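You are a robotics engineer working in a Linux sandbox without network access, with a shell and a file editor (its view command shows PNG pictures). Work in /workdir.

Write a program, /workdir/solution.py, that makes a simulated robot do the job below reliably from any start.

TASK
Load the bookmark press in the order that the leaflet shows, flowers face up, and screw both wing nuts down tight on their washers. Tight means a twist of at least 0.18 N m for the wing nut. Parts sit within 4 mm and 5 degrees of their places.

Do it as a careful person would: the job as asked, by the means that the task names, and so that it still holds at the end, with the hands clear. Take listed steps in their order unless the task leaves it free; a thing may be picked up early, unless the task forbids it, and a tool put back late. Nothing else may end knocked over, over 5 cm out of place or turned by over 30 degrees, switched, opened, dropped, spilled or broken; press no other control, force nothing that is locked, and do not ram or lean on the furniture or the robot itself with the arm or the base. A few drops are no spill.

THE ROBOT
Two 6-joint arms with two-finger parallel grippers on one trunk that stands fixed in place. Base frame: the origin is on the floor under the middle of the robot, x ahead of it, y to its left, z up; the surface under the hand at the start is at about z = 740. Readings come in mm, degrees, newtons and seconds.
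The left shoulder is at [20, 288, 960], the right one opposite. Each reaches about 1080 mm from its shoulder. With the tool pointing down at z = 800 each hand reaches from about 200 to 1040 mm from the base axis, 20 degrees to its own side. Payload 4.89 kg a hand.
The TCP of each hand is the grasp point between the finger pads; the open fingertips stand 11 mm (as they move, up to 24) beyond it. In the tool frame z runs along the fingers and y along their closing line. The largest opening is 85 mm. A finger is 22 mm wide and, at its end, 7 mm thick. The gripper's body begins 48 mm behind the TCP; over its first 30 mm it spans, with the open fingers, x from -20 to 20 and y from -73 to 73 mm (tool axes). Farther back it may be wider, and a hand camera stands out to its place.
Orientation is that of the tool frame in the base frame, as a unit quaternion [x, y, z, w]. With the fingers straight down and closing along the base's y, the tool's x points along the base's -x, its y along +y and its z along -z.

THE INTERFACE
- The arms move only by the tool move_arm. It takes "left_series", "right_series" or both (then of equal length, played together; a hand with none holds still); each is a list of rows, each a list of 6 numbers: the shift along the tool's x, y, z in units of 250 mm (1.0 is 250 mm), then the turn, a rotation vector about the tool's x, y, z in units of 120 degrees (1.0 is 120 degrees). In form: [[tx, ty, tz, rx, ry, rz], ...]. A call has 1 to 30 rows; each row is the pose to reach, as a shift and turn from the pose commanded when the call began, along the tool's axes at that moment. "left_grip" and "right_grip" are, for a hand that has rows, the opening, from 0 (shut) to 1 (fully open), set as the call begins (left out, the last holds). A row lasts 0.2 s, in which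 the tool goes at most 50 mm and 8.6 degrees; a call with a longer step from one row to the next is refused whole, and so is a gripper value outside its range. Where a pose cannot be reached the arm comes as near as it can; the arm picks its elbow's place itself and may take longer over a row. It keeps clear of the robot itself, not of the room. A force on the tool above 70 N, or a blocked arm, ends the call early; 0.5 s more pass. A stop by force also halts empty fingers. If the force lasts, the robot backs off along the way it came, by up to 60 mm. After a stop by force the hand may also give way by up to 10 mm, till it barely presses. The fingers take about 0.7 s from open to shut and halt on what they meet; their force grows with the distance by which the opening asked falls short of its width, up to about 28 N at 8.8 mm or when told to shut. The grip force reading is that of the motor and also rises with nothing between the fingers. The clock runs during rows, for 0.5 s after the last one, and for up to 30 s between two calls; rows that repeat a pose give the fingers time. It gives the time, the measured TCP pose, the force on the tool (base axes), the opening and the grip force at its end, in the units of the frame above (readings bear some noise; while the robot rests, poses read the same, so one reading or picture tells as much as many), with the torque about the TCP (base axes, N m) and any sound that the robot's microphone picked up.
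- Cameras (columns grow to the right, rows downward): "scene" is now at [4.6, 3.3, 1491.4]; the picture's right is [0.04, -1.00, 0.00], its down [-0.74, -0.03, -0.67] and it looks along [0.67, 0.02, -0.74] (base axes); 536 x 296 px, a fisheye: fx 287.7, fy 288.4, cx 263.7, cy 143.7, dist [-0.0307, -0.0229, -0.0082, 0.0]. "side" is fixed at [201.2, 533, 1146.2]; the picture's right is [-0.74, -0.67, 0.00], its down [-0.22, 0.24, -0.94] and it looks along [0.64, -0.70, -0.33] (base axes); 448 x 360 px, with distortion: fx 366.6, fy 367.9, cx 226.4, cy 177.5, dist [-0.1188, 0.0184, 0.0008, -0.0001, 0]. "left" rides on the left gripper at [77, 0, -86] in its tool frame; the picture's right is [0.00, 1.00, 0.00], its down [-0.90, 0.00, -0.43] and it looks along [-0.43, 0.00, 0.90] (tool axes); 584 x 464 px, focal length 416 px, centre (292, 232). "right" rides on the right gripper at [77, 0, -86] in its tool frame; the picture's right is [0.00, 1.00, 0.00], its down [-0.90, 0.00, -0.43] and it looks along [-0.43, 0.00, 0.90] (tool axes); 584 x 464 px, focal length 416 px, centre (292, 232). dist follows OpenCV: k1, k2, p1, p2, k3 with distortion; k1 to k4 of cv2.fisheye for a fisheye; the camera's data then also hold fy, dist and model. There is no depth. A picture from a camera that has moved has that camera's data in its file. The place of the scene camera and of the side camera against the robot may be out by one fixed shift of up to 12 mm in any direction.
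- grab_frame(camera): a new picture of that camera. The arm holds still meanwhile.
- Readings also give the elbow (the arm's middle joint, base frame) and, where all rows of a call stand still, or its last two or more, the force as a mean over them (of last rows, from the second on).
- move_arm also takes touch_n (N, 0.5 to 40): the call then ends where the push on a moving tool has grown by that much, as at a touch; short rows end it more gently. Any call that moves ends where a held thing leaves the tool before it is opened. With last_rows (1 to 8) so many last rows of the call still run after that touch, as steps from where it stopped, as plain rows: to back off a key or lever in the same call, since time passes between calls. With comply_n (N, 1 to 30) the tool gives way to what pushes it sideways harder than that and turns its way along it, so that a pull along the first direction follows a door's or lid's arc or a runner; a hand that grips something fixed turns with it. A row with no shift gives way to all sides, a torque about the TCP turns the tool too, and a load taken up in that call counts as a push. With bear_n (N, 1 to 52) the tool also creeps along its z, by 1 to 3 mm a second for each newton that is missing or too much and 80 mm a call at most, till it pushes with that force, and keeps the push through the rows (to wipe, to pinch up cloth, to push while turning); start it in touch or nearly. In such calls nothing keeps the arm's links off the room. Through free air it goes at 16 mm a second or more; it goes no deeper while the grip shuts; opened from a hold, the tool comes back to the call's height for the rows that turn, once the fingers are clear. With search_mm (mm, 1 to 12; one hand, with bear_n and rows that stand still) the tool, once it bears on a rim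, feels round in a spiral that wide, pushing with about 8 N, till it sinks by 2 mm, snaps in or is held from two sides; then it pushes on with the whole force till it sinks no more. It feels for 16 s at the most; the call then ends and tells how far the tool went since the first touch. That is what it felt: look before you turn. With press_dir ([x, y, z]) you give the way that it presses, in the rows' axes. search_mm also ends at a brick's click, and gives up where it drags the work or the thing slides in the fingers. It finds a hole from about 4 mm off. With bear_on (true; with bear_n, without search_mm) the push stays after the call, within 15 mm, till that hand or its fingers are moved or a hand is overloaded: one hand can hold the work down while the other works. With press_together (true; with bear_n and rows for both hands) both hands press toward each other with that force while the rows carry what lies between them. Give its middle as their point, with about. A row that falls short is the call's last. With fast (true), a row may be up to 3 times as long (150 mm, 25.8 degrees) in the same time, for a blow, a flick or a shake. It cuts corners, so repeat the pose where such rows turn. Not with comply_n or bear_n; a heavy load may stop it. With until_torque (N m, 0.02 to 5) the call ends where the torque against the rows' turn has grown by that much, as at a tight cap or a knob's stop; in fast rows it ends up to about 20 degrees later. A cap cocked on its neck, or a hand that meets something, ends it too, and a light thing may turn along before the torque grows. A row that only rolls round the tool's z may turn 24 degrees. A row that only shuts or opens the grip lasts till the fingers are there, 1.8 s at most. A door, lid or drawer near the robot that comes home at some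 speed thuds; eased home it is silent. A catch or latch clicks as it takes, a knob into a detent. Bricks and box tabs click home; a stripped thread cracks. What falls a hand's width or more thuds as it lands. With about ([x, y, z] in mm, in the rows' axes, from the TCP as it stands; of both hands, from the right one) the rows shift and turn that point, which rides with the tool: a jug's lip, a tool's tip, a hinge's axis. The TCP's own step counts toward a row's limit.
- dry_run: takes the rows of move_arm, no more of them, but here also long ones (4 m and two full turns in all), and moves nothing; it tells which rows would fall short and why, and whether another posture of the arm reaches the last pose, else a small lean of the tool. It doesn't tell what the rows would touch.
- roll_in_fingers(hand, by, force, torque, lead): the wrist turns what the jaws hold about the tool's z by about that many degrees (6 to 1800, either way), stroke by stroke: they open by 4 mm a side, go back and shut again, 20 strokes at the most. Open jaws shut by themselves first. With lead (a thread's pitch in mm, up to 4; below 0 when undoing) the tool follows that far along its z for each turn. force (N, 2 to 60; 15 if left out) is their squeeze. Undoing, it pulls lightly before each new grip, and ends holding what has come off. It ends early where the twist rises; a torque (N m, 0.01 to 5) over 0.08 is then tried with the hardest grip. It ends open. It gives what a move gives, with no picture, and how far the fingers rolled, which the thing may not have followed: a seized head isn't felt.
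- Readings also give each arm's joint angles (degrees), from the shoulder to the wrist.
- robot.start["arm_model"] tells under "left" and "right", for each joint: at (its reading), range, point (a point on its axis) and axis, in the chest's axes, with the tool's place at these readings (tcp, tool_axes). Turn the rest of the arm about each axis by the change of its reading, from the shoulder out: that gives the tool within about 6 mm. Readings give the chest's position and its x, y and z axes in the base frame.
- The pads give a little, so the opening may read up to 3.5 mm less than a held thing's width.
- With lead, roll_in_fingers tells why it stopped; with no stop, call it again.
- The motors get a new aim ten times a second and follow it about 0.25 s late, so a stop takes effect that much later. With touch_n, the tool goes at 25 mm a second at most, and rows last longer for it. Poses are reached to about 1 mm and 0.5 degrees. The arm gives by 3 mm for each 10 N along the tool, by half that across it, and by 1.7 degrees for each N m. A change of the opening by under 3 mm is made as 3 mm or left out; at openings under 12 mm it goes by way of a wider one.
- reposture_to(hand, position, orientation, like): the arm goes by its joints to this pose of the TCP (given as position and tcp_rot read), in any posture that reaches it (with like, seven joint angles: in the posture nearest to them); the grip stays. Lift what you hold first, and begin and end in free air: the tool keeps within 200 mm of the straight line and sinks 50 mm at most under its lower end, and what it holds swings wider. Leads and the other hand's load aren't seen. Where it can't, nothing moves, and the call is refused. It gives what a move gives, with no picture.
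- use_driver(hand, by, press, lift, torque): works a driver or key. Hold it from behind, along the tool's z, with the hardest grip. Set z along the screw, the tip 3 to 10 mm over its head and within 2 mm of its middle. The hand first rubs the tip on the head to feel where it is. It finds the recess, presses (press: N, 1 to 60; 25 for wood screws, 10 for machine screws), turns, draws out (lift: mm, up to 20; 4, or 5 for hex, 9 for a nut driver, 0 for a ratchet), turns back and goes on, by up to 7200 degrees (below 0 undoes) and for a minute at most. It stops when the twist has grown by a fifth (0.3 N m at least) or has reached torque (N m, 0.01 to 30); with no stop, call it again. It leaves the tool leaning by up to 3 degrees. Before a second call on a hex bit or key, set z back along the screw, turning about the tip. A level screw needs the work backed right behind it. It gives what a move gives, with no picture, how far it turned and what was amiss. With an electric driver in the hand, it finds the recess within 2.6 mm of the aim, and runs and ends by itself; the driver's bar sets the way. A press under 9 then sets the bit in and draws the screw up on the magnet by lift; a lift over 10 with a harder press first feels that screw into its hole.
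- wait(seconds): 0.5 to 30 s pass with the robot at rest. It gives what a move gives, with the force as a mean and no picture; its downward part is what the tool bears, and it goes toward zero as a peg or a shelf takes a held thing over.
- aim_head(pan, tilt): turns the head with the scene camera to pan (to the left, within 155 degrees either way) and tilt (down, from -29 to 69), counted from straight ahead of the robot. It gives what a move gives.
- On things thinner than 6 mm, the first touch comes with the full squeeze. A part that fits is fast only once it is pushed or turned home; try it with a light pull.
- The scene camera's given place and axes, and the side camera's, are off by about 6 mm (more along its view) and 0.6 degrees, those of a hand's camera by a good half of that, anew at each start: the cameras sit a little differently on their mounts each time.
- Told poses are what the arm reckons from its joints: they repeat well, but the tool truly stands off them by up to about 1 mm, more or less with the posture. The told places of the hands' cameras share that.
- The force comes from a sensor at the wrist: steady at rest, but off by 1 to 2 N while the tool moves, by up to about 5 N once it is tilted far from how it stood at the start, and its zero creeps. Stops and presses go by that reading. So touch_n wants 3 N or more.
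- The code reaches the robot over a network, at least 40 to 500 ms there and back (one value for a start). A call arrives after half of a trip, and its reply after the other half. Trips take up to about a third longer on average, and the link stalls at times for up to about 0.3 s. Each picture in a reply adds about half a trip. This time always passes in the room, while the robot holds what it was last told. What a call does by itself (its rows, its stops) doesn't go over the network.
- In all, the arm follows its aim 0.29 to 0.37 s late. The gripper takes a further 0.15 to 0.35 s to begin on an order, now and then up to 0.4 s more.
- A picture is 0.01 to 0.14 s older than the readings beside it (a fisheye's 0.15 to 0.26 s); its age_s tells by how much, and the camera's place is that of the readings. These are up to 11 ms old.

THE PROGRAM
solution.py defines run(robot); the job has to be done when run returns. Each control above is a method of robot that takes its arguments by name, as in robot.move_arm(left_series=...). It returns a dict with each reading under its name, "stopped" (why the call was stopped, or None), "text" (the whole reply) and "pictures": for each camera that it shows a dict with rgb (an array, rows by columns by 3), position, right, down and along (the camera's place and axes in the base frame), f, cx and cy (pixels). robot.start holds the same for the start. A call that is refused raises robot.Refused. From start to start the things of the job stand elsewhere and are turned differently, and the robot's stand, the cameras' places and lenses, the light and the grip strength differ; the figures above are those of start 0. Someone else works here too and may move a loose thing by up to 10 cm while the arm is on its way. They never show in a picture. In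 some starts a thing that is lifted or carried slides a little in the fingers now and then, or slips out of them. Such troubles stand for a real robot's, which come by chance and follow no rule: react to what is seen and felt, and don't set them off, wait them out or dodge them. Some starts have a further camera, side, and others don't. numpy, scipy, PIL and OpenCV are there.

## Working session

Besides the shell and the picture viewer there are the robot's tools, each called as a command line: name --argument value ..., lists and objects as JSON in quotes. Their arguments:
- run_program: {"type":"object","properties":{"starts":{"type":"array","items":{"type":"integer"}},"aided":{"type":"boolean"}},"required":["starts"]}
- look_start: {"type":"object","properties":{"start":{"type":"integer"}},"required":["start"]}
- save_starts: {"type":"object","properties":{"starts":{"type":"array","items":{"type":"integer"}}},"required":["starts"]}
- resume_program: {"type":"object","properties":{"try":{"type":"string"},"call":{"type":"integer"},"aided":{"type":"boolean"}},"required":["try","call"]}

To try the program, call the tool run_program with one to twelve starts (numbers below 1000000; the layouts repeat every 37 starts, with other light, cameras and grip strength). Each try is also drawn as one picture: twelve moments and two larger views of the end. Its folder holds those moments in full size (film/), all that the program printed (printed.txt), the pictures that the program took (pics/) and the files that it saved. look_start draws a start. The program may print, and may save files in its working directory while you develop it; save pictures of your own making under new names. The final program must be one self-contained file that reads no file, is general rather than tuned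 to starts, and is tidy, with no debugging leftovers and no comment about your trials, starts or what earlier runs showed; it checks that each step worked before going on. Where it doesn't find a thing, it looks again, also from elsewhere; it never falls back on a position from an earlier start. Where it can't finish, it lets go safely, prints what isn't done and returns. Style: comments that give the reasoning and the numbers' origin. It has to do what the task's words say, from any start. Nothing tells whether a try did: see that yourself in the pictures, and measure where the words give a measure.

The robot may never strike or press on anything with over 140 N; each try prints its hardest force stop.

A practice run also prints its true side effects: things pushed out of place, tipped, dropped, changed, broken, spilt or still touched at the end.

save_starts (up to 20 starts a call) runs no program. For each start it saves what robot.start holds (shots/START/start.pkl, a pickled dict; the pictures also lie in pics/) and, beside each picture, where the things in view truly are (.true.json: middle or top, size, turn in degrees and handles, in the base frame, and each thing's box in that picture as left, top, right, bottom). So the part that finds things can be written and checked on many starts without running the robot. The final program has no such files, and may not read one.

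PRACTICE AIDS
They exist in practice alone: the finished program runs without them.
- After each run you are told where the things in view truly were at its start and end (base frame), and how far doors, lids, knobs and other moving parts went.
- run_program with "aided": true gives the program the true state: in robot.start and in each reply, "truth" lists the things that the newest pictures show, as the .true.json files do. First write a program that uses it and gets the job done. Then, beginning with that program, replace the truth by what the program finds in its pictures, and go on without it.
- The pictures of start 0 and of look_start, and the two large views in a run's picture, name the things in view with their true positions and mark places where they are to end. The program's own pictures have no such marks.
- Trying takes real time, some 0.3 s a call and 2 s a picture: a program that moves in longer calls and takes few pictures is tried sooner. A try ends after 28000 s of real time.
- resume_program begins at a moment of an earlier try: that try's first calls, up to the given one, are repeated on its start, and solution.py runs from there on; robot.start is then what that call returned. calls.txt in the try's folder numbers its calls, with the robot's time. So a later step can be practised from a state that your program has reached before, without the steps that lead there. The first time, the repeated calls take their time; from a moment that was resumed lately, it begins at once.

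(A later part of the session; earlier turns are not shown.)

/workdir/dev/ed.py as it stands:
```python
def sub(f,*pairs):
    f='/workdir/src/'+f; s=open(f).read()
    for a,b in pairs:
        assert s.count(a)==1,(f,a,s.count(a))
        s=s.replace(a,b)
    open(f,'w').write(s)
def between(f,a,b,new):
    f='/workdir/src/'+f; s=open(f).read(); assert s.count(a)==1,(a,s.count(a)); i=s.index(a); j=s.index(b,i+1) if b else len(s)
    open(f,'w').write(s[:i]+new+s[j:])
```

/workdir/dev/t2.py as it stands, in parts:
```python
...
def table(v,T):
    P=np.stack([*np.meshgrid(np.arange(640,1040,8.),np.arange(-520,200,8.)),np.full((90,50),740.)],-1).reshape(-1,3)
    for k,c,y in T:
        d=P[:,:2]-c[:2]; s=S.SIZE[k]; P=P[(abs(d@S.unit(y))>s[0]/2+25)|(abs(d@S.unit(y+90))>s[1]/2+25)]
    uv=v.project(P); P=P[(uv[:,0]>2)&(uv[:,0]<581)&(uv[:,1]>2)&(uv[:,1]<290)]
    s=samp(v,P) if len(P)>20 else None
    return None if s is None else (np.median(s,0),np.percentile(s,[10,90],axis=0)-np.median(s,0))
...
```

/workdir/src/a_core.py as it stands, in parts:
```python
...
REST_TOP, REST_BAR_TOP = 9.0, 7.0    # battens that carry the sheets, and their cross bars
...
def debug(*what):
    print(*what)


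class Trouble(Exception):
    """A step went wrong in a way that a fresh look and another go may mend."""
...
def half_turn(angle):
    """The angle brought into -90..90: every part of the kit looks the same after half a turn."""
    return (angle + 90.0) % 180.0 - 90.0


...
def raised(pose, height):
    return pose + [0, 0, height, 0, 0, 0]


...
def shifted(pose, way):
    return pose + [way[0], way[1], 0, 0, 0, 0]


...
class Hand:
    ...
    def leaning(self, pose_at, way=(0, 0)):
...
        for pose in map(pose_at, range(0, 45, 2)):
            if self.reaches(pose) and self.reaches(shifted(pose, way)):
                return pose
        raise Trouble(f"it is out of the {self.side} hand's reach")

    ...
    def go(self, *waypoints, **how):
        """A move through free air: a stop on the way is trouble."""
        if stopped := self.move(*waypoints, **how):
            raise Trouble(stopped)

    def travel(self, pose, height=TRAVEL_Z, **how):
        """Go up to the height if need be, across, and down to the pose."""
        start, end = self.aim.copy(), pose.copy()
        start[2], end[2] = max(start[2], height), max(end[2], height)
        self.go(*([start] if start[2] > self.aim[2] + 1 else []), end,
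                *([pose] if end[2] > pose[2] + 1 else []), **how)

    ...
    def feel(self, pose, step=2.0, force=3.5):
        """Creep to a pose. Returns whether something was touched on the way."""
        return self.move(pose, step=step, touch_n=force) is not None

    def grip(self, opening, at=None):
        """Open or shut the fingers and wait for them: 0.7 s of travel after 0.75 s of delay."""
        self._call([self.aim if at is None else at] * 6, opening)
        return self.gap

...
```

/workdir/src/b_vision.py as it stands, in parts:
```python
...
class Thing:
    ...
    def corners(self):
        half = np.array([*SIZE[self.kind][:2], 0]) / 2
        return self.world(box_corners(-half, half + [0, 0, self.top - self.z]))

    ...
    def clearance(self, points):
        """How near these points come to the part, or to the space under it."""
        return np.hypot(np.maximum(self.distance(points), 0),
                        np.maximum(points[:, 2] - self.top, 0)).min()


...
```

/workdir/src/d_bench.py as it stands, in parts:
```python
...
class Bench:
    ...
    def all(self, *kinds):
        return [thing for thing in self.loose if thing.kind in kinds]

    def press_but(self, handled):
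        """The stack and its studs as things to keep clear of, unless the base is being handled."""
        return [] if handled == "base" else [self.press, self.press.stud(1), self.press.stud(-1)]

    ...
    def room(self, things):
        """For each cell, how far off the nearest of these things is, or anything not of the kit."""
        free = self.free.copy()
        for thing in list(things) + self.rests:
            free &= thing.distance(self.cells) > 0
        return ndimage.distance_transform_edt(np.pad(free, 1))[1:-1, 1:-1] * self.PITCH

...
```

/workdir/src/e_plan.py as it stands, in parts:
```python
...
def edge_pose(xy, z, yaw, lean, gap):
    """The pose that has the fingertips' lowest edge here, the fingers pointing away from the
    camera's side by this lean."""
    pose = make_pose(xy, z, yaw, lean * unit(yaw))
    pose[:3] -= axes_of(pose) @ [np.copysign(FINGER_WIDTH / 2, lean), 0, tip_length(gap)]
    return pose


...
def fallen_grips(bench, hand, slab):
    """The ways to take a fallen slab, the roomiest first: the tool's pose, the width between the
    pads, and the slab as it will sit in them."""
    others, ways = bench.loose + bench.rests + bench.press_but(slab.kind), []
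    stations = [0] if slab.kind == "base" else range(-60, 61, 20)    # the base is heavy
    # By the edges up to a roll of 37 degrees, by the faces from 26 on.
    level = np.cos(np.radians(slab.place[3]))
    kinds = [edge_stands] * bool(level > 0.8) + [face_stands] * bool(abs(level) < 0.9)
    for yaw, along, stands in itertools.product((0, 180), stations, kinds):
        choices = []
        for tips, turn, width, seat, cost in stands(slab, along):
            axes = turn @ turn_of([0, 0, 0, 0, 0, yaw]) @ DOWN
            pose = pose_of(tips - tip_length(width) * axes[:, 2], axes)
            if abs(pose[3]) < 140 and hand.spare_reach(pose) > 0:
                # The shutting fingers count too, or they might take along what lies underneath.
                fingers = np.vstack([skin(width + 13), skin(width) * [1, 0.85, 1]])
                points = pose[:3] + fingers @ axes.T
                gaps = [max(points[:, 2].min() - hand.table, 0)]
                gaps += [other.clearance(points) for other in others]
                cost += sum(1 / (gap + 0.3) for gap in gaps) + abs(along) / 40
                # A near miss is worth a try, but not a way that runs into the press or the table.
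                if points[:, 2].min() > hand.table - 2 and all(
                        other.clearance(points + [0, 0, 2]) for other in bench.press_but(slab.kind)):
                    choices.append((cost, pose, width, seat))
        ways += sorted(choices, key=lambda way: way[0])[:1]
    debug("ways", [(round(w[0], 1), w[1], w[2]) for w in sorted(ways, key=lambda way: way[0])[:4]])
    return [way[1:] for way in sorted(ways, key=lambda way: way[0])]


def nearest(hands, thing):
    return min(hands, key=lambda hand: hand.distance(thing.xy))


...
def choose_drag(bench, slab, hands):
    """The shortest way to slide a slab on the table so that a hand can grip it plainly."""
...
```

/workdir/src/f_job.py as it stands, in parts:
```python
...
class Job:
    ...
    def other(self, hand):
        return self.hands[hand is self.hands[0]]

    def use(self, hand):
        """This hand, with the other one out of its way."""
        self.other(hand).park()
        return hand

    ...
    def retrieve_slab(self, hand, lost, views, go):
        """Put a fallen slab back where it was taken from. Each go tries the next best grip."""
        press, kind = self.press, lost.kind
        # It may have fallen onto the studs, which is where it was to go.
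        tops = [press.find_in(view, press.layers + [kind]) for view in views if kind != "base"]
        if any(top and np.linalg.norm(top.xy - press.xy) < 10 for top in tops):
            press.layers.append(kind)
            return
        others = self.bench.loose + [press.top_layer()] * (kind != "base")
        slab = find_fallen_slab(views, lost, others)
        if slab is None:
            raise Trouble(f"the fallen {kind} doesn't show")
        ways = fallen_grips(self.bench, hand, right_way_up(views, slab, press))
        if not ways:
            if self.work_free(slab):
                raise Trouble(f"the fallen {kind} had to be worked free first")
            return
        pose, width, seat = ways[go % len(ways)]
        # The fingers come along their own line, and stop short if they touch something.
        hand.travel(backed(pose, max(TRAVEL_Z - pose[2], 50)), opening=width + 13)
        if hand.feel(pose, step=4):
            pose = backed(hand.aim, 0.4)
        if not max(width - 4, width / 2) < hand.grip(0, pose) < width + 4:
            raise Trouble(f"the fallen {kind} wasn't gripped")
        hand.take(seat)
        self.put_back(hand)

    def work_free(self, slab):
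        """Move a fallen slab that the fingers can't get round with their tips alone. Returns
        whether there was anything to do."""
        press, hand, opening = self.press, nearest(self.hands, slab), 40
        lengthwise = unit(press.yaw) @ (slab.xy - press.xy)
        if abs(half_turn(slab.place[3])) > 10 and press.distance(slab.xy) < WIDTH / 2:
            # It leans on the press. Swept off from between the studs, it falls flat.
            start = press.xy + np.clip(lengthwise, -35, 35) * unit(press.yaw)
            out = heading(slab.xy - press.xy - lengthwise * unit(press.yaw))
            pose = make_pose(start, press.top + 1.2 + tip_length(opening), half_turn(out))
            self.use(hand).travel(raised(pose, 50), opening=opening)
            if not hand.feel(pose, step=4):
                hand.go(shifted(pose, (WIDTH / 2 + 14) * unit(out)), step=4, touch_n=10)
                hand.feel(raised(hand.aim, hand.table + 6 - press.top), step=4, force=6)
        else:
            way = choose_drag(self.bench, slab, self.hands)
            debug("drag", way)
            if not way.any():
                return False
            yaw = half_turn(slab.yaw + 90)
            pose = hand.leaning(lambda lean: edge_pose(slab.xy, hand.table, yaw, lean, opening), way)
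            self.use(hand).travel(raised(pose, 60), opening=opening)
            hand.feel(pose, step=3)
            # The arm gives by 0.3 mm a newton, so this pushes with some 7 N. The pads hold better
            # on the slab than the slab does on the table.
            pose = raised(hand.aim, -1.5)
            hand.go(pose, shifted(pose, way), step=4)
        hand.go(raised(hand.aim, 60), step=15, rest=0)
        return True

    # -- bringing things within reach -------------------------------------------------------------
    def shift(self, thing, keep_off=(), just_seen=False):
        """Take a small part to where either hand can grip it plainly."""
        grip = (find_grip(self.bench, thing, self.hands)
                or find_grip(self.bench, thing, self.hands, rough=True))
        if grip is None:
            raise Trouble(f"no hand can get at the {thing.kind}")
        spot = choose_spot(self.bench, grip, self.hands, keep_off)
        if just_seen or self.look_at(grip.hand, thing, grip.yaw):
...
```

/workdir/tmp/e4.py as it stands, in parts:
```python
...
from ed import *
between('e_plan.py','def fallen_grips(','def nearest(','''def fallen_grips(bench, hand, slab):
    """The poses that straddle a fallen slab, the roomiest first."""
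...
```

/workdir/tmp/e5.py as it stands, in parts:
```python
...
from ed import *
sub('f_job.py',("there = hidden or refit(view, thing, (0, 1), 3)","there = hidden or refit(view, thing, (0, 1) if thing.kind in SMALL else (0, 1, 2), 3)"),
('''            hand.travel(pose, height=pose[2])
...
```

```bash
cd /workdir && cat src/a_core.py; cat src/c_fallen.py
```

```text
"""Load a bookmark press as its leaflet shows and screw the wing nuts tight.

The hand cameras find the parts and read the leaflet. The press is set where both hands reach it,
and parts that lie too far off are first brought nearer. Each layer is threaded on the studs with a
stud in sight through its hole. For the nuts one hand holds the press while the other turns.
Whenever a step doesn't check out, the table is looked over anew and the job goes on from there.

Lengths are in mm and angles in degrees, in the base frame unless said otherwise.
"""
import functools
import itertools
from collections import Counter

import cv2
import numpy as np
from scipy import ndimage
from scipy.optimize import least_squares
from scipy.spatial.transform import Rotation

# ---------------------------------------------------------------------------------------------
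# The kit, as measured on its parts. Heights count from the table top.
# ---------------------------------------------------------------------------------------------
TABLE = 740.0                    # as the task gives it; a fingertip's touch refines it per hand
LENGTH, WIDTH = 176.0, 54.0      # base, blotters, cards and top board share one outline
STUD_SPAN = 73.0                 # studs and holes lie this far to either side of the middle
STUD_TOP = 81.0
HOLE_RADIUS = 4.2
REST_TOP, REST_BAR_TOP = 9.0, 7.0    # battens that carry the sheets, and their cross bars
BLOTTERS = ("white", "pink", "blue", "green")
SHEETS = BLOTTERS + ("card",)
SMALL = ("washer", "nut")
SIZE = {**{kind: (LENGTH, WIDTH, 3.9) for kind in SHEETS},
        "board": (LENGTH, WIDTH, 14.0), "base": (LENGTH, WIDTH, 16.0),
        "washer": (22.0, 22.0, 6.0), "nut": (37.0, 16.0, 18.0), "stud": (6.0, 6.0, STUD_TOP),
        "rest": (108.0, 85.0, REST_TOP)}    # the stretch of a rest that belongs to one sheet
GRIP_WIDTH = {**{kind: WIDTH for kind in SIZE}, "washer": 22.0, "nut": 15.5}    # a nut by its hub

# ---------------------------------------------------------------------------------------------
# The robot. Link lengths are those of arm_model, the camera's mount that of the task's text.
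# ---------------------------------------------------------------------------------------------
UPPER_ARM, FOREARM, SIDE_OFFSET, WRIST_LINK, TOOL_LENGTH = 425.0, 392.0, 134.0, 100.0, 242.0
OPEN, FINGER_WIDTH = 85.0, 22.0
DOWN = np.diag([-1.0, 1.0, -1.0])    # tool axes with the fingers down and the camera nearest
CAMERA_AT = np.array([76.8, 0.0, -86.3])
CAMERA_AXES = Rotation.from_euler("ZYX", [90, 0, -25.46], degrees=True).as_matrix()
TRAVEL_Z = TABLE + STUD_TOP + 50     # fingertips (24 below the TCP) clear the studs by 26


def debug(*what):
    print(*what)


class Trouble(Exception):
    """A step went wrong in a way that a fresh look and another go may mend."""


def unit(angle):
    """Level unit vector at this heading."""
    return np.array([np.cos(np.radians(angle)), np.sin(np.radians(angle))])


def heading(vector):
    return np.degrees(np.arctan2(vector[1], vector[0]))


def half_turn(angle):
    """The angle brought into -90..90: every part of the kit looks the same after half a turn."""
    return (angle + 90.0) % 180.0 - 90.0


def tip_length(opening):
    """How far the fingertips stand beyond the TCP; measured by touching the table."""
    return float(np.interp(opening, [0, 10, 22, 40, 54, 66, 85],
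                           [23.8, 24.2, 24.1, 22.4, 20.0, 17.4, 10.6]))


@functools.cache
def skin(opening):
    """Points on the gripper and its camera, in tool axes. The task's text gives the fingers' and
    the body's measures; the links between them and the camera's case are estimates."""
    half, tip = opening / 2, tip_length(opening)
    # Cross sections from the tips back: z, half the width in x, inner and outer y.
    sections = np.array([[tip, 11, half, half + 7], [tip - 33, 11, half, half + 8],
                         [tip - 49, 14, half, half + 31], [-48, 20, 0, half + 31],
                         [-70, 20, 0, max(62, half + 31)], [-90, 38, 0, 66], [-150, 45, 0, 45]])
    points = [(x, y, z) for x in np.linspace(50, 100, 11) for y in np.linspace(-22, 22, 9)
              for z in (-74, -95)]
    for z in np.arange(tip, -150, -5.0):
        wide, inner, outer = (np.interp(-z, -sections[:, 0], sections[:, k]) for k in (1, 2, 3))
        points += [(x, side * y, z) for x in np.linspace(-wide, wide, 7)
                   for y in np.linspace(inner, outer, 8) for side in (1, -1)]
    return np.array(points)


# A pose is [x, y, z, yaw, lean_x, lean_y]: the tool is turned by yaw about the vertical, and then
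# leant so that the fingers point toward (lean_x, lean_y) by that many degrees. Blending such
# poses never winds the last joint the wrong way round.
def make_pose(xy, z, yaw=0.0, lean=(0.0, 0.0)):
    return np.array([xy[0], xy[1], z, yaw, lean[0], lean[1]], float)


def raised(pose, height):
    return pose + [0, 0, height, 0, 0, 0]


def backed(pose, height):
    """The pose, raised along the fingers' own line."""
    tool = axes_of(pose)[:, 2]
    return pose + [*(tool * height / tool[2]), 0, 0, 0]


def shifted(pose, way):
    return pose + [way[0], way[1], 0, 0, 0, 0]


def axes_of(pose):
    lean = Rotation.from_rotvec([pose[5], -pose[4], 0.0], degrees=True)
    return (lean * Rotation.from_euler("z", pose[3], degrees=True)).as_matrix() @ DOWN


def pose_of(position, axes):
    z = axes[:, 2]
    lean = z[:2] / max(np.hypot(z[0], z[1]), 1e-9) * np.degrees(np.arccos(min(1.0, -z[2])))
    upright = Rotation.from_rotvec([-lean[1], lean[0], 0.0], degrees=True).as_matrix() @ axes
    return np.array([*position, heading(-upright[:, 0]), *lean])


class Hand:
    """One arm: what it reads, what it was last told, and how it is moved."""

    def __init__(self, robot, side):
        self.robot, self.side = robot, side
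        chest = np.array(robot.start["chest position"], float)
        self.root = chest + robot.start["arm_model"][side]["point"][0]
        self.table = TABLE               # the table's height in this arm's own reckoning
        self.mount_error = np.zeros(6)   # of the camera, in its own axes (mm, degrees)
        self.table_colour = None
        self.calibrated = False
        self.held, self.hold = None, None    # the part in the fingers, and its pose in tool axes
        self.parked = False
        self.read(robot.start)
        self.aim = self.pose.copy()
        # How far from its root the upright tool reaches at any working height.
        self.span = self.drawn_in(make_pose(self.root[:2] + [950, 0], TRAVEL_Z))[0] - self.root[0]

    def read(self, reply):
        self.position = np.array(reply[self.side + "_position"], float)
        self.axes = Rotation.from_quat(reply[self.side + "_tcp_rot"]).as_matrix()
        self.pose = pose_of(self.position, self.axes)
        self.pose[3] += 360 * round((self.facing(self.position) - self.pose[3]) / 360)
        self.gap = reply[self.side + "_finger_gap"]
        self.force = np.array(reply.get(self.side + "_mean force", reply[self.side + "_ft_force"]))
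        self.torque = np.array(reply[self.side + "_torque"], float)

    # -- reach ----------------------------------------------------------------------------------
    def facing(self, xy):
        """The heading of the arm's plane with the wrist over this place. The last joint turns the
        tool by up to 175 degrees to either side of it."""
        aside = np.degrees(np.arcsin(SIDE_OFFSET / self.distance(xy)))
        return heading(self.outward(xy)) + np.sign(self.root[1]) * aside

    def spare_reach(self, pose):
        """How much farther the arm could stretch at this pose; below 0 it is out of reach."""
        tool = axes_of(pose)[:, 2]
        wrist = pose[:3] - TOOL_LENGTH * tool
        plane = self.facing(wrist)
        ahead, across = np.append(unit(plane), 0.0), np.append(unit(plane + 90), 0.0)
        link = np.cross(tool, across)
        wrist = wrist - WRIST_LINK * link / np.linalg.norm(link) - self.root
        # With the elbow bent by less than 15 degrees the arm follows its aim poorly.
        longest = (UPPER_ARM + FOREARM) * np.cos(np.radians(15 / 2))
        return longest - np.hypot(wrist @ ahead, wrist[2])

    def reaches(self, pose):
        return self.spare_reach(raised(pose, 25)) >= 0

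    def leaning(self, pose_at, way=(0, 0)):
        """Of the poses that a function gives for each lean, the most upright that is in reach, at
        both ends of this way. Leant by over 44 degrees, the camera would graze the table."""
        for pose in map(pose_at, range(0, 45, 2)):
            if self.reaches(pose) and self.reaches(shifted(pose, way)):
                return pose
        raise Trouble(f"it is out of the {self.side} hand's reach")

    def distance(self, xy):
        return np.linalg.norm(np.asarray(xy)[..., :2] - self.root[:2], axis=-1)

    def outward(self, xy):
        """Level direction from this arm's root to a place."""
        return unit(heading(np.asarray(xy[:2]) - self.root[:2]))

    def drawn_in(self, pose):
        """The pose, drawn toward the arm's root as far as it takes to reach it."""
        pose = pose.copy()
        while (spare := self.spare_reach(pose)) < -0.5:
            pose[:2] += spare * self.outward(pose)
        return pose

    # -- motion ---------------------------------------------------------------------------------
    def _call(self, poses, opening=None, **stops):
        """One move_arm call through these poses. Returns why it was stopped, or None."""
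        axes, rows = axes_of(self.aim), []
        for pose in poses:
            turn = Rotation.from_matrix(axes.T @ axes_of(pose)).as_rotvec(degrees=True)
            if turn[2] * (pose[3] - self.aim[3]) > 120 ** 2:    # past half a turn: keep its sense
                turn *= 1 - 360 / np.linalg.norm(turn)
            rows.append([*(axes.T @ (pose[:3] - self.aim[:3]) / 250), *(turn / 120)])
        call = {self.side + "_series": np.array(rows).tolist(), **stops}
        if opening is not None:
            call[self.side + "_grip"] = float(np.clip(opening / OPEN, 0, 1))
        reply = self.robot.move_arm(**call)
        self.read(reply)
        self.parked = False
        # The joints stick and slip by about 0.6 mm, so the pose that was ordered is the better
        # guess of the next call's origin, unless the call was cut short or fell short.
        miss = self.pose - poses[-1]
        short = np.abs(miss[:3]).max() > 4 or np.abs(miss[3:]).max() > 1.5
        self.aim = self.pose.copy() if reply["stopped"] or short else poses[-1] + 0.25 * miss
        if short and "out of reach" in reply["text"]:
            raise Trouble(f"the {self.side} arm fell short of its pose")
        return reply["stopped"]

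    def move(self, *waypoints, step=40.0, turn=8.0, rest=1, opening=None, **stops):
        """Go straight from waypoint to waypoint, by at most step mm and turn degrees a row."""
        poses, last = [], self.aim
        for pose in waypoints:
            way = pose - last
            count = max(np.linalg.norm(way[:3]) / step,
                        (abs(way[3]) + np.linalg.norm(way[4:])) / turn, 1)
            poses += [self.drawn_in(last + way * share)
                      for share in np.linspace(0, 1, int(np.ceil(count)) + 1)[1:]]
            poses.append(poses[-1])    # or the arm cuts the corner
            last = pose
        poses += [poses[-1]] * rest
        for first in range(0, len(poses), 30):
            if stopped := self._call(poses[first:first + 30], opening, **stops):
                return stopped
        return None

    def go(self, *waypoints, **how):
        """A move through free air: a stop on the way is trouble."""
        if stopped := self.move(*waypoints, **how):
            raise Trouble(stopped)

    def travel(self, pose, height=TRAVEL_Z, **how):
        """Go up to the height if need be, across, and down to the pose."""
        start, end = self.aim.copy(), pose.copy()
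        start[2], end[2] = max(start[2], height), max(end[2], height)
        self.go(*([start] if start[2] > self.aim[2] + 1 else []), end,
                *([pose] if end[2] > pose[2] + 1 else []), **how)

    def settle(self, pose, within=0.3):
        """Go to a pose nearby, and make up for what the sticking joints leave undone."""
        order = pose.copy()
        for _ in range(5):
            self.go(order, step=10, rest=2, touch_n=10)
            miss = pose - self.pose
            # A turn of 0.2 degrees moves a sheet's holes by a quarter of a millimetre.
            if np.linalg.norm(miss[:2]) < within and abs(miss[3]) < 0.7 * within:
                break
            order += 0.7 * miss

    def feel(self, pose, step=2.0, force=3.5):
        """Creep to a pose. Returns whether something was touched on the way."""
        return self.move(pose, step=step, touch_n=force) is not None

    def grip(self, opening, at=None):
        """Open or shut the fingers and wait for them: 0.7 s of travel after 0.75 s of delay."""
        self._call([self.aim if at is None else at] * 6, opening)
        return self.gap

    def roll(self, angle, step, **stops):
        """Turn about the tool's own axis, clockwise from above. Returns whether it was stopped."""
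        shares = np.linspace(0, 1, int(np.ceil(abs(angle) / step)) + 1)[1:]
        poses = [self.aim - [0, 0, 0, angle * share, 0, 0] for share in shares]
        return self._call(poses + poses[-1:], **stops) is not None

    def park(self):
        """Out of the other arm's way, above everything on the table."""
        if not self.parked:
            # The kit lies some 130 mm to the right of the robot's middle.
            xy = self.root[:2] + [480, -130 - np.sign(self.root[1]) * 60]
            self.travel(make_pose(xy, TABLE + 280), rest=0)
            self.parked = True

    # -- what it holds --------------------------------------------------------------------------
    def take(self, thing):
        """Note that this part is in the fingers, just where it is now."""
        self.held = thing.kind
        self.hold = (self.axes.T @ (thing.place[:3] - self.position),
                     self.axes.T @ turn_of(thing.place))

    def load(self):
        """The held part where it should be now."""
        angles = Rotation.from_matrix(self.axes @ self.hold[1]).as_euler("xyz", degrees=True)
        return Thing(self.held, [*(self.position + self.axes @ self.hold[0]), *angles])

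    def by_faces(self):
        """Whether the load is pinched by its faces, as a slab is that was found standing."""
        return abs(self.hold[1][1, 2]) > 0.7

    def still_holds(self):
        width = SIZE[self.held][2] if self.by_faces() else GRIP_WIDTH[self.held]
        return self.grip(0) > max(width - 5, width / 2)

    def bulk(self):
        """Points on the hand and on the underside of its load, in tool axes."""
        half = np.array(SIZE[self.held][:2]) / 2
        load = at_height(grid(-half, half + 1, min(half) / 3).reshape(-1, 2), 0)
        return np.vstack([skin(round(self.gap)), self.hold[0] + load @ self.hold[1].T])

    def pose_for(self, xy, z, yaw):
        """The pose that has the held part level, its underside's middle at this place. A slab that
        is held by its faces stands on its free edge instead, leaning so as to fall there."""
        place = np.array([*xy, z, 0, 0, yaw])
        if self.by_faces():
            side = np.sign(self.hold[1][2, 1])
            place = rolled(place, [0, side * WIDTH / 2, 0], -60 * side)
            place[:2] -= 6 * side * unit(yaw + 90)    # as it falls, the edge slides on by 0 to 15
        axes = turn_of(place) @ self.hold[1].T
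        return pose_of(place[:3] - axes @ self.hold[0], axes)

    # -- the camera -----------------------------------------------------------------------------
    def look(self):
        return View(self, self.robot.grab_frame(camera=self.side)["pictures"][self.side])

    def look_from(self, pose):
        """Go to a pose with the fingers wide open, come to rest there, and look."""
        self.travel(pose, rest=2, opening=OPEN)
        return self.look()

    def camera_over(self, xy, z, yaw):
        """The upright pose at height z that has the camera straight above a place."""
        pose = make_pose(xy, z, yaw)
        pose[:2] -= (axes_of(pose) @ (CAMERA_AT + CAMERA_AXES @ self.mount_error[:3]))[:2]
        return pose

    def viewpoint(self, target, distance, yaw=0.0, row=165):
        """A pose that shows the target this far off, in a row above the fingers (rows 297 on).
        The tool leans outward only as far as the reach demands."""
        ray = CAMERA_AXES @ [0, (row - 232) / 416, 1]
        in_tool = CAMERA_AT + distance * ray / np.linalg.norm(ray)
        for lean in range(0, 41, 4):
            pose = make_pose((0, 0), 0, yaw, lean * self.outward(target))
            pose[:3] = target - axes_of(pose) @ in_tool
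            if self.spare_reach(pose) >= 0:
                break
        return self.drawn_in(pose)


def find_fallen_slab(views, lost, others):
    """The slab that was lost here, at whatever slant it has come to lie or stand; None if it
    doesn't show. Its colour has to show inside its outline and not outside, in all views."""
    names = [list(COLOURS).index(name) for name in ALIKE.get(lost.kind, [lost.kind])]
    thickness, evidence = SIZE[lost.kind][2], []
    for view in views:
        for other in others:    # card, board and base would be taken for one another
            if {other.kind, lost.kind} <= set(ALIKE["card"]):
                view.hide(other.corners())
        image = np.where(np.isin(view.labels, names), 1, -1) * view.clear
        evidence.append(cv2.GaussianBlur(image.astype(np.float32), (0, 0), 1))
    points, weights = [], []    # rings inside and outside the outline, of 22 points each
    for beyond in (-8, -4, -1.3, 1.3, 4, 8):
        x, y = LENGTH / 2 + beyond, WIDTH / 2 + beyond
        points += [(along, side * y) for along in np.linspace(-78, 78, 7) for side in (1, -1)]
        points += [(end * x, across) for across in np.linspace(-18, 18, 4) for end in (1, -1)]
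        weights += [-np.sign(beyond)] * 22
    points = at_height(points, thickness / 2)

    def score(places):
        turns = Rotation.from_euler("xyz", places[:, 3:], degrees=True).as_matrix()
        world = points @ turns.transpose(0, 2, 1) + places[:, None, :3]
        fits = [(read_at(image, view.project(world)) * weights).mean(1)
                for image, view in zip(evidence, views)]
        # A view that has the slab edge-on can tell little, so it counts for less.
        sights = np.array([view.position - places[:, :3] for view in views])
        counts = np.abs((sights * turns[..., 2]).sum(-1)) / np.linalg.norm(sights, axis=-1)
        sunk = np.maximum(views[0].table - 5 - world[..., 2].min(1), 0)
        return np.average(fits, 0, counts + 0.1) - sunk / 50

    # Scatter guesses, and breed from the best of them with less and less scatter; for a slab that
    # lies flat, and for one that leans or stands either way.
    random, scope = np.random.default_rng(0), np.array([110, 110, 45, 35, 30, 60])
    winners = []
    for roll in (0, 60, -60):
        middle = [*lost.xy, views[0].table + 40, roll, 0, lost.yaw]
        places = middle + scope * random.uniform(-1, 1, (12000, 6))
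        for scatter in np.geomspace(0.25, 0.004, 40):
            best = places[np.argsort(-score(places))[:60]]
            brood = np.repeat(best, 12, 0) + scatter * scope * random.normal(size=(720, 6))
            places = np.vstack([best, brood])
        winners.append(best[:1])
    best = max(winners, key=score)
    debug("fallen", [(w[0], score(w)) for w in winners])
    # A slab in full view scores nearly 1, one that leans on the press about 0.55.
    if score(best) < 0.4:
        return None
    # Colour tells the place to some 3 mm and 4 degrees, too roughly for a sheet's thin edge.
    return Thing(lost.kind, fit_outline(views, slab_outline(lost.kind), best[0], range(6),
                                        (4, 3, 2))[0])


def right_way_up(views, slab, press):
    """The slab, with that face as its top which bears the flowers or the carving. Where that can't
    be told, it is the face that looks up, or away from the press that it has rolled off."""
    faces = [slab, Thing(slab.kind, rolled(slab.place, [0, 0, SIZE[slab.kind][2] / 2], 180))]

    def facing(face, way):
        return turn_of(face.place)[:, 2] @ way

    face, view = max(itertools.product(faces, views),
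                     key=lambda pair: facing(pair[0], pair[1].position - slab.place[:3]))
    looks_like, adorned = face_of(view, face)
    debug("fallen", face.place, looks_like, adorned)
    if slab.kind not in ("card", "base") and (adorned or looks_like in ALIKE.get(slab.kind, [slab.kind])):
        return face if adorned else faces[face is faces[0]]
    return max(faces, key=lambda face: facing(face, [*unit(heading(slab.xy - press.xy)), 6]))


def find_fallen_small(views, kind, others):
    """The washer or nut that was lost; None if it doesn't show. It lies on the table or on one of
    the other things: at that height at which two views agree on its place."""
    find, pairs = find_washers if kind == "washer" else find_nuts, []
    alike = [other for other in others if other.kind == kind]
    for z in {views[0].table} | {round(other.top) for other in others if other.kind not in SMALL}:
        seen = [[thing for thing in find(view, z)
                 if all(other.distance(thing.xy) > 0 for other in alike)] for view in views]
        pairs += [(np.linalg.norm(one.xy - two.xy), one)
                  for lists in itertools.combinations(seen, 2)
                  for one, two in itertools.product(*lists)]
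    apart, thing = min(pairs, key=lambda pair: pair[0], default=(np.inf, None))
    debug("fallen", apart, thing and thing.place)
    return thing if apart < 2.5 else None
```

```bash
cd /workdir && cat src/d_bench.py; cat dev/x5.py; cat tmp/x.py | tail -5; cat dev/rec.py
```

```text
# ---------------------------------------------------------------------------------------------
# What is known of the table
# ---------------------------------------------------------------------------------------------
class Press(Thing):
    """The base, with what has been put on it so far. Its two ends are called 1 and -1."""

    def __init__(self):
        super().__init__("base", np.zeros(6))
        self.layers = ["base"]
        self.fittings = {1: [], -1: []}    # "washer", "nut" and at last "tight", for either stud

    top = property(lambda self: self.z + sum(SIZE[kind][2] for kind in self.layers))

    def wants(self):
        """How many parts of each kind are still to go on."""
        kit = Counter(BLOTTERS + ("card",) * 4 + ("board",) + SMALL * 2)
        return kit - Counter(self.layers + self.fittings[1] + self.fittings[-1])

    def top_layer(self):
        kind = self.layers[-1]
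        return Thing(kind, [*self.xy, self.top - SIZE[kind][2], 0, 0, self.yaw])

    def refit(self, view, free, within):
        """The top layer as a view from above shows its long sides; the ends may be hidden."""
        layer = refit(view, self.top_layer(), free, within, slab_outline(self.layers[-1], 2))
        if layer:
            layer.place[:2] -= unit(self.yaw) * (unit(self.yaw) @ (layer.xy - self.xy))
        return layer

    def hide_in(self, view):
        """Leave out of a view what the press and the parts on its studs cover."""
        view.hide(self.corners())
        for end, parts in self.fittings.items():
            if parts:
                view.hide(self.nut(end).world(box_corners((-16, -16, -6), (16, 16, 24))))

    def stud(self, end):
        return Thing("stud", [*(self.xy + end * STUD_SPAN * unit(self.yaw)), self.z, 0, 0, 0])

    def nut(self, end, above=0.0):
        """A nut on this end's stud, so far above its washer."""
        return Thing("nut", [*self.stud(end).xy, self.top + SIZE["washer"][2] + above, 0, 0, 0])

    def near_end(self, hand, slab):
        """The end that this hand best brings a slab in over: the one that is on its way."""
        studs = {end: self.stud(end).xy for end in (1, -1)}
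        return min(studs, key=lambda end: hand.distance(studs[end])
                   + np.linalg.norm(slab.xy - studs[end]))

    def inward(self, end):
        """The tool's yaw that has the camera over this end's stud and the TCP over the middle."""
        return heading(-end * unit(self.yaw))

    def seen_at(self, xy, yaw, table):
        """Take over a sighting, so that the two ends keep their names."""
        self.place = np.array([*xy, table, 0, 0, self.yaw + half_turn(yaw - self.yaw)])

    def find_in(self, view, layers):
        """The last of these layers, if the view shows it with the studs through it."""
        *lower, kind = layers
        stack = sum(SIZE[layer][2] for layer in lower)
        underside = view.table + stack
        guesses = guess_slabs(view, kind, underside) + [[*self.xy, underside, 0, 0, self.yaw]]
        # On the sides that face the camera, the plainest edge is the layer's or the whole stack's.
        return next((view.lay(slab, underside) for below in (stack, 0)
                     for slab in fit_slabs(view, kind, guesses, below)
                     if abs(slab.z - underside) < 10 and studs_show(view, slab)), None)

    def revise(self, view, end):
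        """Take over what a view from above shows on the stud at this end of the board. Returns
        whether that differs from what was thought."""
        nut = self.nut(end)
        brass = view.tone(nut.world(ring_edge((0, 0, 0), 9.5, 36)[0]))[:, 2]
        metal = view.shows(nut.world(ring_edge((0, 0, HUB_TOP + 3), 5, 36)[0]), *METAL)
        debug("on stud", np.percentile(brass, [25, 50, 75]), metal.mean())
        shown = ["washer"] * bool(np.median(brass) < -0.55) + ["nut"] * bool(metal.mean() > 0.5)
        if differs := shown != self.fittings[end][:2]:
            self.fittings[end] = shown
        return differs


class Bench:
    """The loose parts, the press, the rests, and where nothing else takes up the table."""
    PITCH = 3.0

    def __init__(self):
        self.loose, self.rests, self.press = [], [], Press()
        self.cells = grid(*WORK_AREA, self.PITCH)
        self.free = np.zeros(self.cells.shape[:2], bool)

    def map_table(self, views, movable=()):
        free = np.any([view.shows(at_height(self.cells, view.table), "table", "shade")
                       for view in views], 0)
        for thing in movable:
            # In the views a part's top and its shadow lie beside its outline.
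            free |= thing.distance(self.cells) < 10 + 0.4 * (thing.top - thing.z)
        # The floor can have the table's colour, but the table's wooden rim parts the two.
        patches = ndimage.label(ndimage.binary_opening(free, iterations=2))[0]
        self.free = patches == np.bincount(patches[patches > 0]).argmax()

    def take_stock(self, views):
        """Find everything anew. Returns whether the press was seen."""
        press = self.press
        # After a mishap the last layer may not have stayed on.
        for layers in [press.layers] + [press.layers[:-1]] * (len(press.layers) > 1):
            tops = [top for view in views if (top := press.find_in(view, layers))]
            if tops:
                # Of sightings at different places, that one counts which is nearest to the last.
                top = min(tops, key=lambda top: np.linalg.norm(top.xy - press.xy)
                          - 80 * top.quality)
                press.layers = layers
                press.seen_at(top.xy, top.yaw, views[0].table)
                break
        else:
            return False
        self.loose = []
        for view in views:
            press.hide_in(view)
        for kind, count in press.wants().items():
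            things = [thing for view in views for thing in find_loose(view, kind)
                      if press.distance(thing.xy) > 6]
            self.loose += distinct(things, 12 if kind in SMALL else 45)[:count]
        if not self.rests:
            self.rests = [Thing("rest", [*sheet.xy, press.z, 0, 0, sheet.yaw])
                          for sheet in self.all(*SHEETS)]
        self.map_table(views, self.loose + [press])
        return True

    def all(self, *kinds):
        return [thing for thing in self.loose if thing.kind in kinds]

    def press_but(self, handled):
        """The stack and its studs as things to keep clear of, unless the base is being handled."""
        return [] if handled == "base" else [self.press, self.press.stud(1), self.press.stud(-1)]

    def missing(self):
        return self.press.wants() - Counter(thing.kind for thing in self.loose)

    def room(self, things):
        """For each cell, how far off the nearest of these things is, or anything not of the kit."""
        free = self.free.copy()
        for thing in list(things) + self.rests:
            free &= thing.distance(self.cells) > 0
        return ndimage.distance_transform_edt(np.pad(free, 1))[1:-1, 1:-1] * self.PITCH

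    def relief(self, carried):
        """For each cell, the height of what stands within 10 mm. What isn't of the kit is taken
        to be as tall as the studs."""
        press = self.press
        things = self.rests + self.loose + self.press_but(carried)
        heights, strange = np.full(self.free.shape, press.z), ~self.free
        for thing in things:
            near = thing.distance(self.cells) < 10
            heights[near] = np.maximum(heights[near], thing.top)
            strange &= ~near
        strange = ndimage.binary_opening(strange, iterations=2)    # specks don't count
        return np.where(ndimage.binary_dilation(strange, iterations=3), press.z + STUD_TOP, heights)

    def at_cells(self, values, xy):
        """What a map of the cells holds at these places."""
        return read_at(values.astype(np.float32), ((xy - WORK_AREA[0]) / self.PITCH)[..., ::-1])

    def in_the_way(self, pose, opening, of, margin=3.0):
        """What the gripper would come nearer than this to, at a pose for the part named."""
        things = self.loose + self.rests * (of.kind in SMALL) + self.press_but(of.kind)
        points = pose[:3] + skin(opening) @ axes_of(pose).T
        return [thing for thing in things if thing is not of and thing.top > of.z + 1
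                and thing.distance(pose[:2]) < 200 and thing.clearance(points) < margin]

# drop the slab over the studs: OFFS = list of (across, along) offsets; LAYERS = how many drops per layer
_settle=Hand.settle
def settle(self,pose,within=0.3):
    names=[f.function for f in inspect.stack()[1:3]]
    press=JOB[0].press
    if names[0]=='thread_slab' and OFFS and DONE.count(len(press.layers))<PER:
        DONE.append(len(press.layers)); a,l=OFFS.pop(0)
        self.go(shifted(pose,a*unit(half_turn(press.yaw+90))+l*unit(press.yaw)))
        debug('DROP',self.held,a,l); print('DROP',self.held,a,l)
        self.grip(self.gap+8)
        raise Trouble('the load left the tool (test)')
    return _settle(self,pose,within)
Hand.settle=settle
DONE=[]
_nx=Job.next_step
def _stop(self):
    s=_nx(self)
    if self.surveyed and (len(self.press.layers)==10 or not OFFS and len(self.press.layers)>DONE[-1]): return None
    return s
Job.next_step=_stop
    s=_nx(self)
    if self.surveyed and (len(self.press.layers)==10 or not OFFS and len(self.press.layers)>DONE[-1]): return None
    return s
Job.next_step=_stop
PER=2; OFFS=[(6,0),(-8,0),(-6,2),(20,0),(-25,0),(5,-3),(32,0),(-34,0),(-7,0),(12,4),(7,0),(-12,0)]


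# ---- development only: record every view, log every call ----
import pickle as _pk, inspect, traceback, sys as _sys
REC=[]; JOB=[]; LOG=open('log.txt','w')
np.set_printoptions(precision=2,suppress=True,linewidth=250,legacy='1.25')
def debug(*what): print('   >>',*what,file=LOG); LOG.flush()
def _look(self):
    g=self.robot.grab_frame(camera=self.side); v=View(self,g['pictures'][self.side])
    names=[f.function for f in inspect.stack()[1:5] if f.function!='look_from']
    REC.append(dict(name=names[0],by=names[1],n=self.robot.n,side=self.side,tcp=self.position.copy(),gap=self.gap,table=self.table,mount=self.mount_error.copy(),colour=self.table_colour,pic=g['pictures'][self.side],truth=g.get('truth'),
       load=(self.held,self.load().place) if self.held else None, press=(JOB[0].press.place.copy(),list(JOB[0].press.layers),{k:list(v) for k,v in JOB[0].press.fittings.items()})))
    debug('view',len(REC)-1)
    return v
Hand.look=_look
def state(job):
    return _pk.dumps(dict(hands=[{k:v for k,v in h.__dict__.items() if k in('table','mount_error','table_colour','held','hold','parked','aim','calibrated')} for h in job.hands],
        loose=[(t.kind,t.place,t.quality) for t in job.bench.loose],rests=[(t.kind,t.place) for t in job.bench.rests],free=np.packbits(job.bench.free),press=(job.press.place,job.press.layers,job.press.fittings),
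        job={k:v for k,v in job.__dict__.items() if k in('order','surveyed','origin')}))
STATES={}
_ji=Job.__init__; _ns=Job.next_step
def _init(self,robot):
    _ji(self,robot); JOB[:]=[self]
    if 'STATE' in globals():
        st=_pk.loads(STATE)
        for h,d in zip(self.hands,st['hands']):
            h.__dict__.update(d)
            if np.abs(h.aim-h.pose).max()>2: h.aim=h.pose.copy()
        b=self.bench; b.loose=[Thing(*t) for t in st['loose']]; b.rests=[Thing(*t) for t in st['rests']]; b.free=np.unpackbits(st['free'])[:b.free.size].reshape(b.free.shape)>0
        self.press.place,self.press.layers,self.press.fittings=st['press']; self.__dict__.update(st['job'])
def _next(self):
    step=_ns(self); r=self.hands[0].robot; STATES[r.n]=state(self); debug('STEP',r.n,step and step[0]); return step
Job.__init__=_init; Job.next_step=_next
class Logged:
    def __init__(s,robot): s.r=robot; s.start=robot.start; s.Refused=robot.Refused; s.n=0
    def __getattr__(s,name):
        def call(**k):
            s.n+=1
            a={key:(f'{len(v)} rows to {np.round(np.array(v[-1])*[250,250,250,120,120,120],1).tolist()}' if key.endswith('series') else round(v,2) if isinstance(v,float) else v) for key,v in k.items()}
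            where=[f.function for f in inspect.stack()[1:8] if f.function not in('attempt','look_from','_call','move','go','_look','run','_run','<module>','<lambda>','_run_code')]
            LOG.write(f'#{s.n} {"<".join(where[:3])} {name} {a}\n')
            try: r=getattr(s.r,name)(**k)
            except s.Refused as e: debug('REFUSED',e); raise
            if name!='grab_frame':
                side='left' if 'left_series' in k else 'right'
                notes=[l for l in r['text'].split('\n') if not l.startswith(('left_','right_','time_s','chest','head')) and 'joints allow' not in l]
                LOG.write(f"   t={r['time_s']} p={pose_of(r[side+'_position'],Rotation.from_quat(r[side+'_tcp_rot']).as_matrix()).round(1)} F={r[side+'_ft_force']} T={r[side+'_torque']} gap={r[side+'_finger_gap']} {'NOTE '+str(notes) if notes else ''}\n")
            LOG.flush(); return r
        return call
_run=run
def run(robot):
    try: _run(Logged(robot))
    except Exception: traceback.print_exc(file=_sys.stdout)
    for r in REC: r['pic']=dict(r['pic'],rgb=cv2.imencode('.png',np.ascontiguousarray(r['pic']['rgb']))[1])
    _pk.dump(REC,open('rec.pkl','wb')); _pk.dump(STATES,open('states.pkl','wb'))
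    print('end',JOB[0].press.layers[-1],JOB[0].press.fittings)
```

```bash
cd /workdir && cat dev/ed.py && python - <<'E'
import sys; sys.path.insert(0,'dev')
from ed import *
between('f_job.py','    def work_free(self, slab):','    # -- bringing things within reach','''    def drag(self, slab, way):
        """Slide a slab with two fingertips pressed on it: the pads hold better on it than it does
        on the table. They keep their push, so they follow one down that leans on something."""
        hand, yaw, opening = nearest(self.hands, slab), half_turn(slab.yaw + 90), 40
        pose = hand.leaning(lambda lean: edge_pose(slab.xy, hand.table, yaw, lean, opening), way)
        self.use(hand).travel(raised(pose, 70), opening=opening)
        hand.feel(pose, step=3)
        hand.go(shifted(hand.aim, way), step=3, bear_n=7)
        hand.aim = hand.pose.copy()
        hand.go(raised(hand.aim, 60), step=15, rest=0)

''')
sub('f_job.py',('''        if not ways:
            if self.work_free(slab):
                raise Trouble(f"the fallen {kind} had to be worked free first")
            return
        pose, width, seat = ways[go % len(ways)]
''','''        if not ways or go % 3 == 2:
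            way = choose_drag(self.bench, slab, self.hands)
            debug("drag", way)
            if not way.any():    # it lies in the open, to be taken like any other part
                return
            self.drag(slab, way)
            raise Trouble(f"the fallen {kind} had to be slid into the open first")
        pose, width, seat = ways[go % 3 % len(ways)]
'''),('''"""Put a fallen slab back where it was taken from. Each go tries the next best grip."""''',
'''"""Put a fallen slab back where it was taken from. The goes take turns: the best grip, the
        next best, and sliding it to where there is more room."""'''))
sub('e_plan.py',('''    # By the edges up to a roll of 37 degrees, by the faces from 26 on.
    level = np.cos(np.radians(slab.place[3]))
    kinds = [edge_stands] * bool(level > 0.8) + [face_stands] * bool(abs(level) < 0.9)
''','''    # By the edges up to a roll of 18 degrees, by the faces from 41 on. In between, one finger would
    # meet the table before the pads meet the slab.
    level = np.cos(np.radians(slab.place[3]))
    kinds = [edge_stands] * bool(level > 0.95) + [face_stands] * bool(abs(level) < 0.75)
'''),('''    others, ways = bench.loose + bench.rests + bench.press_but(slab.kind), []
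''','''    others, ways = bench.loose + bench.rests + bench.press_but(slab.kind), []
    tall = bench.press_but(slab.kind) + bench.all("nut")
'''),('''                # A near miss is worth a try, but not a way that runs into the press or the table.
                if points[:, 2].min() > hand.table - 2 and all(
                        other.clearance(points + [0, 0, 2]) for other in bench.press_but(slab.kind)):
''','''                # A near miss is worth a try, but not a way that runs into a tall thing or the table.
                if (points[:, 2].min() > hand.table - 2
                        and all(other.clearance(points + [0, 0, 2]) for other in tall)):
'''))
E
grep -n "work_free" src/*.py; cat tmp/v.py; grep -n "^   >> fallen \[[0-9]" runs/03[2-7]*/log.txt | cut -c1-150 | head -60
```

```text
def sub(f,*pairs):
    f='/workdir/src/'+f; s=open(f).read()
    for a,b in pairs:
        assert s.count(a)==1,(f,a,s.count(a))
        s=s.replace(a,b)
    open(f,'w').write(s)
def between(f,a,b,new):
    f='/workdir/src/'+f; s=open(f).read(); assert s.count(a)==1,(a,s.count(a)); i=s.index(a); j=s.index(b,i+1) if b else len(s)
    open(f,'w').write(s[:i]+new+s[j:])
import sys; sys.path.insert(0,'dev')
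from data import *
run=sys.argv[1]
R=pickle.load(open(f'runs/{run}/rec.pkl','rb')); idx=[i for i,r in enumerate(R) if r['name']=='retrieve'][::3]
a=recs(run,*idx[:15])
show([v.rgb for v in a],5,0.5)
runs/032_start134/log.txt:828:   >> fallen [665.61 -80.74 809.62   1.54  15.63 -87.02] [0.6] [665.64 -80.95 808.17  -0.03  16.26 -87.13]
runs/032_start134/log.txt:937:   >> fallen [902.01 116.36 751.21   3.72  -0.66 -91.95] [0.92] [902.12 116.22 749.37  -0.46  -0.08 -91.95]
runs/032_start134/log.txt:1038:   >> fallen [687.15  85.42 751.31   4.17  -0.19 -90.2 ] [0.93] [687.26  85.6  749.34  -0.3   -0.16 -90.21]
runs/033_start139/log.txt:539:   >> fallen [697.06  92.6  754.84   4.47  -0.   -89.64] [0.9] [696.83  92.76 753.08   0.48  -0.05 -89.41]
runs/033_start141/log.txt:1052:   >> fallen [764.95  37.67 749.17   2.86   4.59 -90.39] [0.94] [765.1   37.68 747.45  -0.82   4.98 -90.45]
runs/035_start144/log.txt:21:   >> fallen [793.26 -99.51 802.36  90.45   0.15 -89.73] ('card', False)
```

```bash
cd /workdir && python - <<'E'
import sys; sys.path.insert(0,'dev')
from ed import *
sub('f_job.py',('''        if not ways or go % 3 == 2:
            way = choose_drag(self.bench, slab, self.hands)
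''','''        # One that stands steeply, or has stayed up on the press, can't be slid.
        slides = (abs(half_turn(slab.place[3])) < 50
                  and slab.corners()[:, 2].min() < hand.table + REST_TOP + 5)
        if slides and (not ways or go % 3 == 2):
            way = choose_drag(self.bench, slab, self.hands)
'''),('''        pose, width, seat = ways[go % 3 % len(ways)]
''','''        if not ways:
            raise Trouble(f"the fingers can't get round the fallen {kind}")
        pose, width, seat = ways[go % 3 % len(ways)]
'''))
E
dev/mk.sh tmp/x.py 033_start143 170
```

```text
(no output)
```

resume_program --try "033_start143" --call 170

```text
start 143: the program ran to its end; ended at 1180 s after 344 calls; force stops 0; side effects: none; picture: runs/038_start143/film.png
truly, at the start (base frame, mm): press base middle [848.0, -149.0, 781.0], turned -83.0 degrees; white blotter middle [822.0, 87.0, 751.0], turned -89.0 degrees; cover card middle [907.0, 87.0, 751.0], turned -91.0 degrees; pink blotter middle [668.0, -401.0, 751.0], turned -96.0 degrees; cover card middle [753.0, -408.0, 751.0], turned -94.0 degrees; blue blotter middle [837.0, -415.0, 751.0], turned -94.0 degrees; cover card middle [922.0, -422.0, 751.0], turned -96.0 degrees; green blotter middle [652.0, 86.0, 751.0], turned -91.0 degrees; cover card middle [737.0, 87.0, 751.0], turned -89.0 degrees; top board middle [942.0, -131.0, 747.0], turned -89.0 degrees; thick washer middle [758.0, -50.0, 743.0], turned 81.0 degrees; thick washer middle [777.0, -145.0, 743.0], turned -76.0 degrees; wing nut middle [758.0, -253.0, 749.0], turned 13.0 degrees; wing nut middle [646.0, -65.0, 749.0], turned -101.0 degrees; batten rest middle [784.0, 87.0, 744.0], turned -90.0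 degrees; batten rest middle [800.0, -412.0, 744.0], turned -95.0 degrees
truly, at the end (base frame, mm): press base middle [682.0, -140.0, 781.0], turned -99.0 degrees; white blotter middle [681.0, -140.0, 758.0], turned -99.0 degrees; cover card middle [907.0, 87.0, 751.0], turned -91.0 degrees; pink blotter middle [683.0, -140.0, 766.0], turned -99.0 degrees; cover card middle [683.0, -140.0, 762.0], turned -99.0 degrees; blue blotter middle [837.0, -415.0, 751.0], turned -94.0 degrees; cover card middle [922.0, -422.0, 751.0], turned -96.0 degrees; green blotter middle [651.0, 97.0, 751.0], turned -92.0 degrees; cover card middle [631.0, -82.0, 747.0], turned -105.0 degrees; top board middle [942.0, -131.0, 747.0], turned -89.0 degrees; thick washer middle [758.0, -50.0, 743.0], turned 81.0 degrees; thick washer middle [802.0, -95.0, 743.0], turned -76.0 degrees; wing nut middle [760.0, -254.0, 749.0], turned 14.0 degrees; wing nut middle [619.0, -17.0, 749.0], turned -105.0 degrees; viola seed tin middle [758.0, -600.0, 748.0], turned -82.0 degrees; batten rest middle [800.0, -412.0, 744.0], turned -95.0 degrees
DROP card 6 0
While trying to put on layer 4 (card): the load left the tool (test)
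While trying to look over the table: the fallen card had to be slid into the open first
While trying to look over the table: the fallen card had to be slid into the open first
While trying to look over the table: the fallen card had to be slid into the open first
While trying to look over the table: the fallen card had to be slid into the open first
While trying to look over the table: the fallen card had to be slid into the open first
While trying to look over the table: the fallen card hasn't turned up
While trying to look over the table: the fallen card had to be slid into the open first
While trying to look over the table: the fallen card had to be slid into the open first
While trying to look over the table: the fallen card had to be slid into the open first
DROP card -8 0
While trying to put on layer 4 (card): the load left the tool (test)
While trying to look over the table: the fallen card had to be slid into the open first
While trying to look over the table: the fallen card had to be slid into the open first
While trying to look over the table: the fallen card had to be slid into the open first
While trying to look over the table: the fallen card wasn't gripped
While trying to look over the table: the fallen card wasn't gripped
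While trying to put on layer 4 (card): the card isn't where it was
While trying to put on layer 4 (card): the card isn't where it was
Not done: put on card, put on blue, put on card, put on green, put on card, put on board, put on a washer, put on a wing nut, tighten it, put on a washer, put on a wing nut, tighten it
end pink {1: [], -1: []}
```

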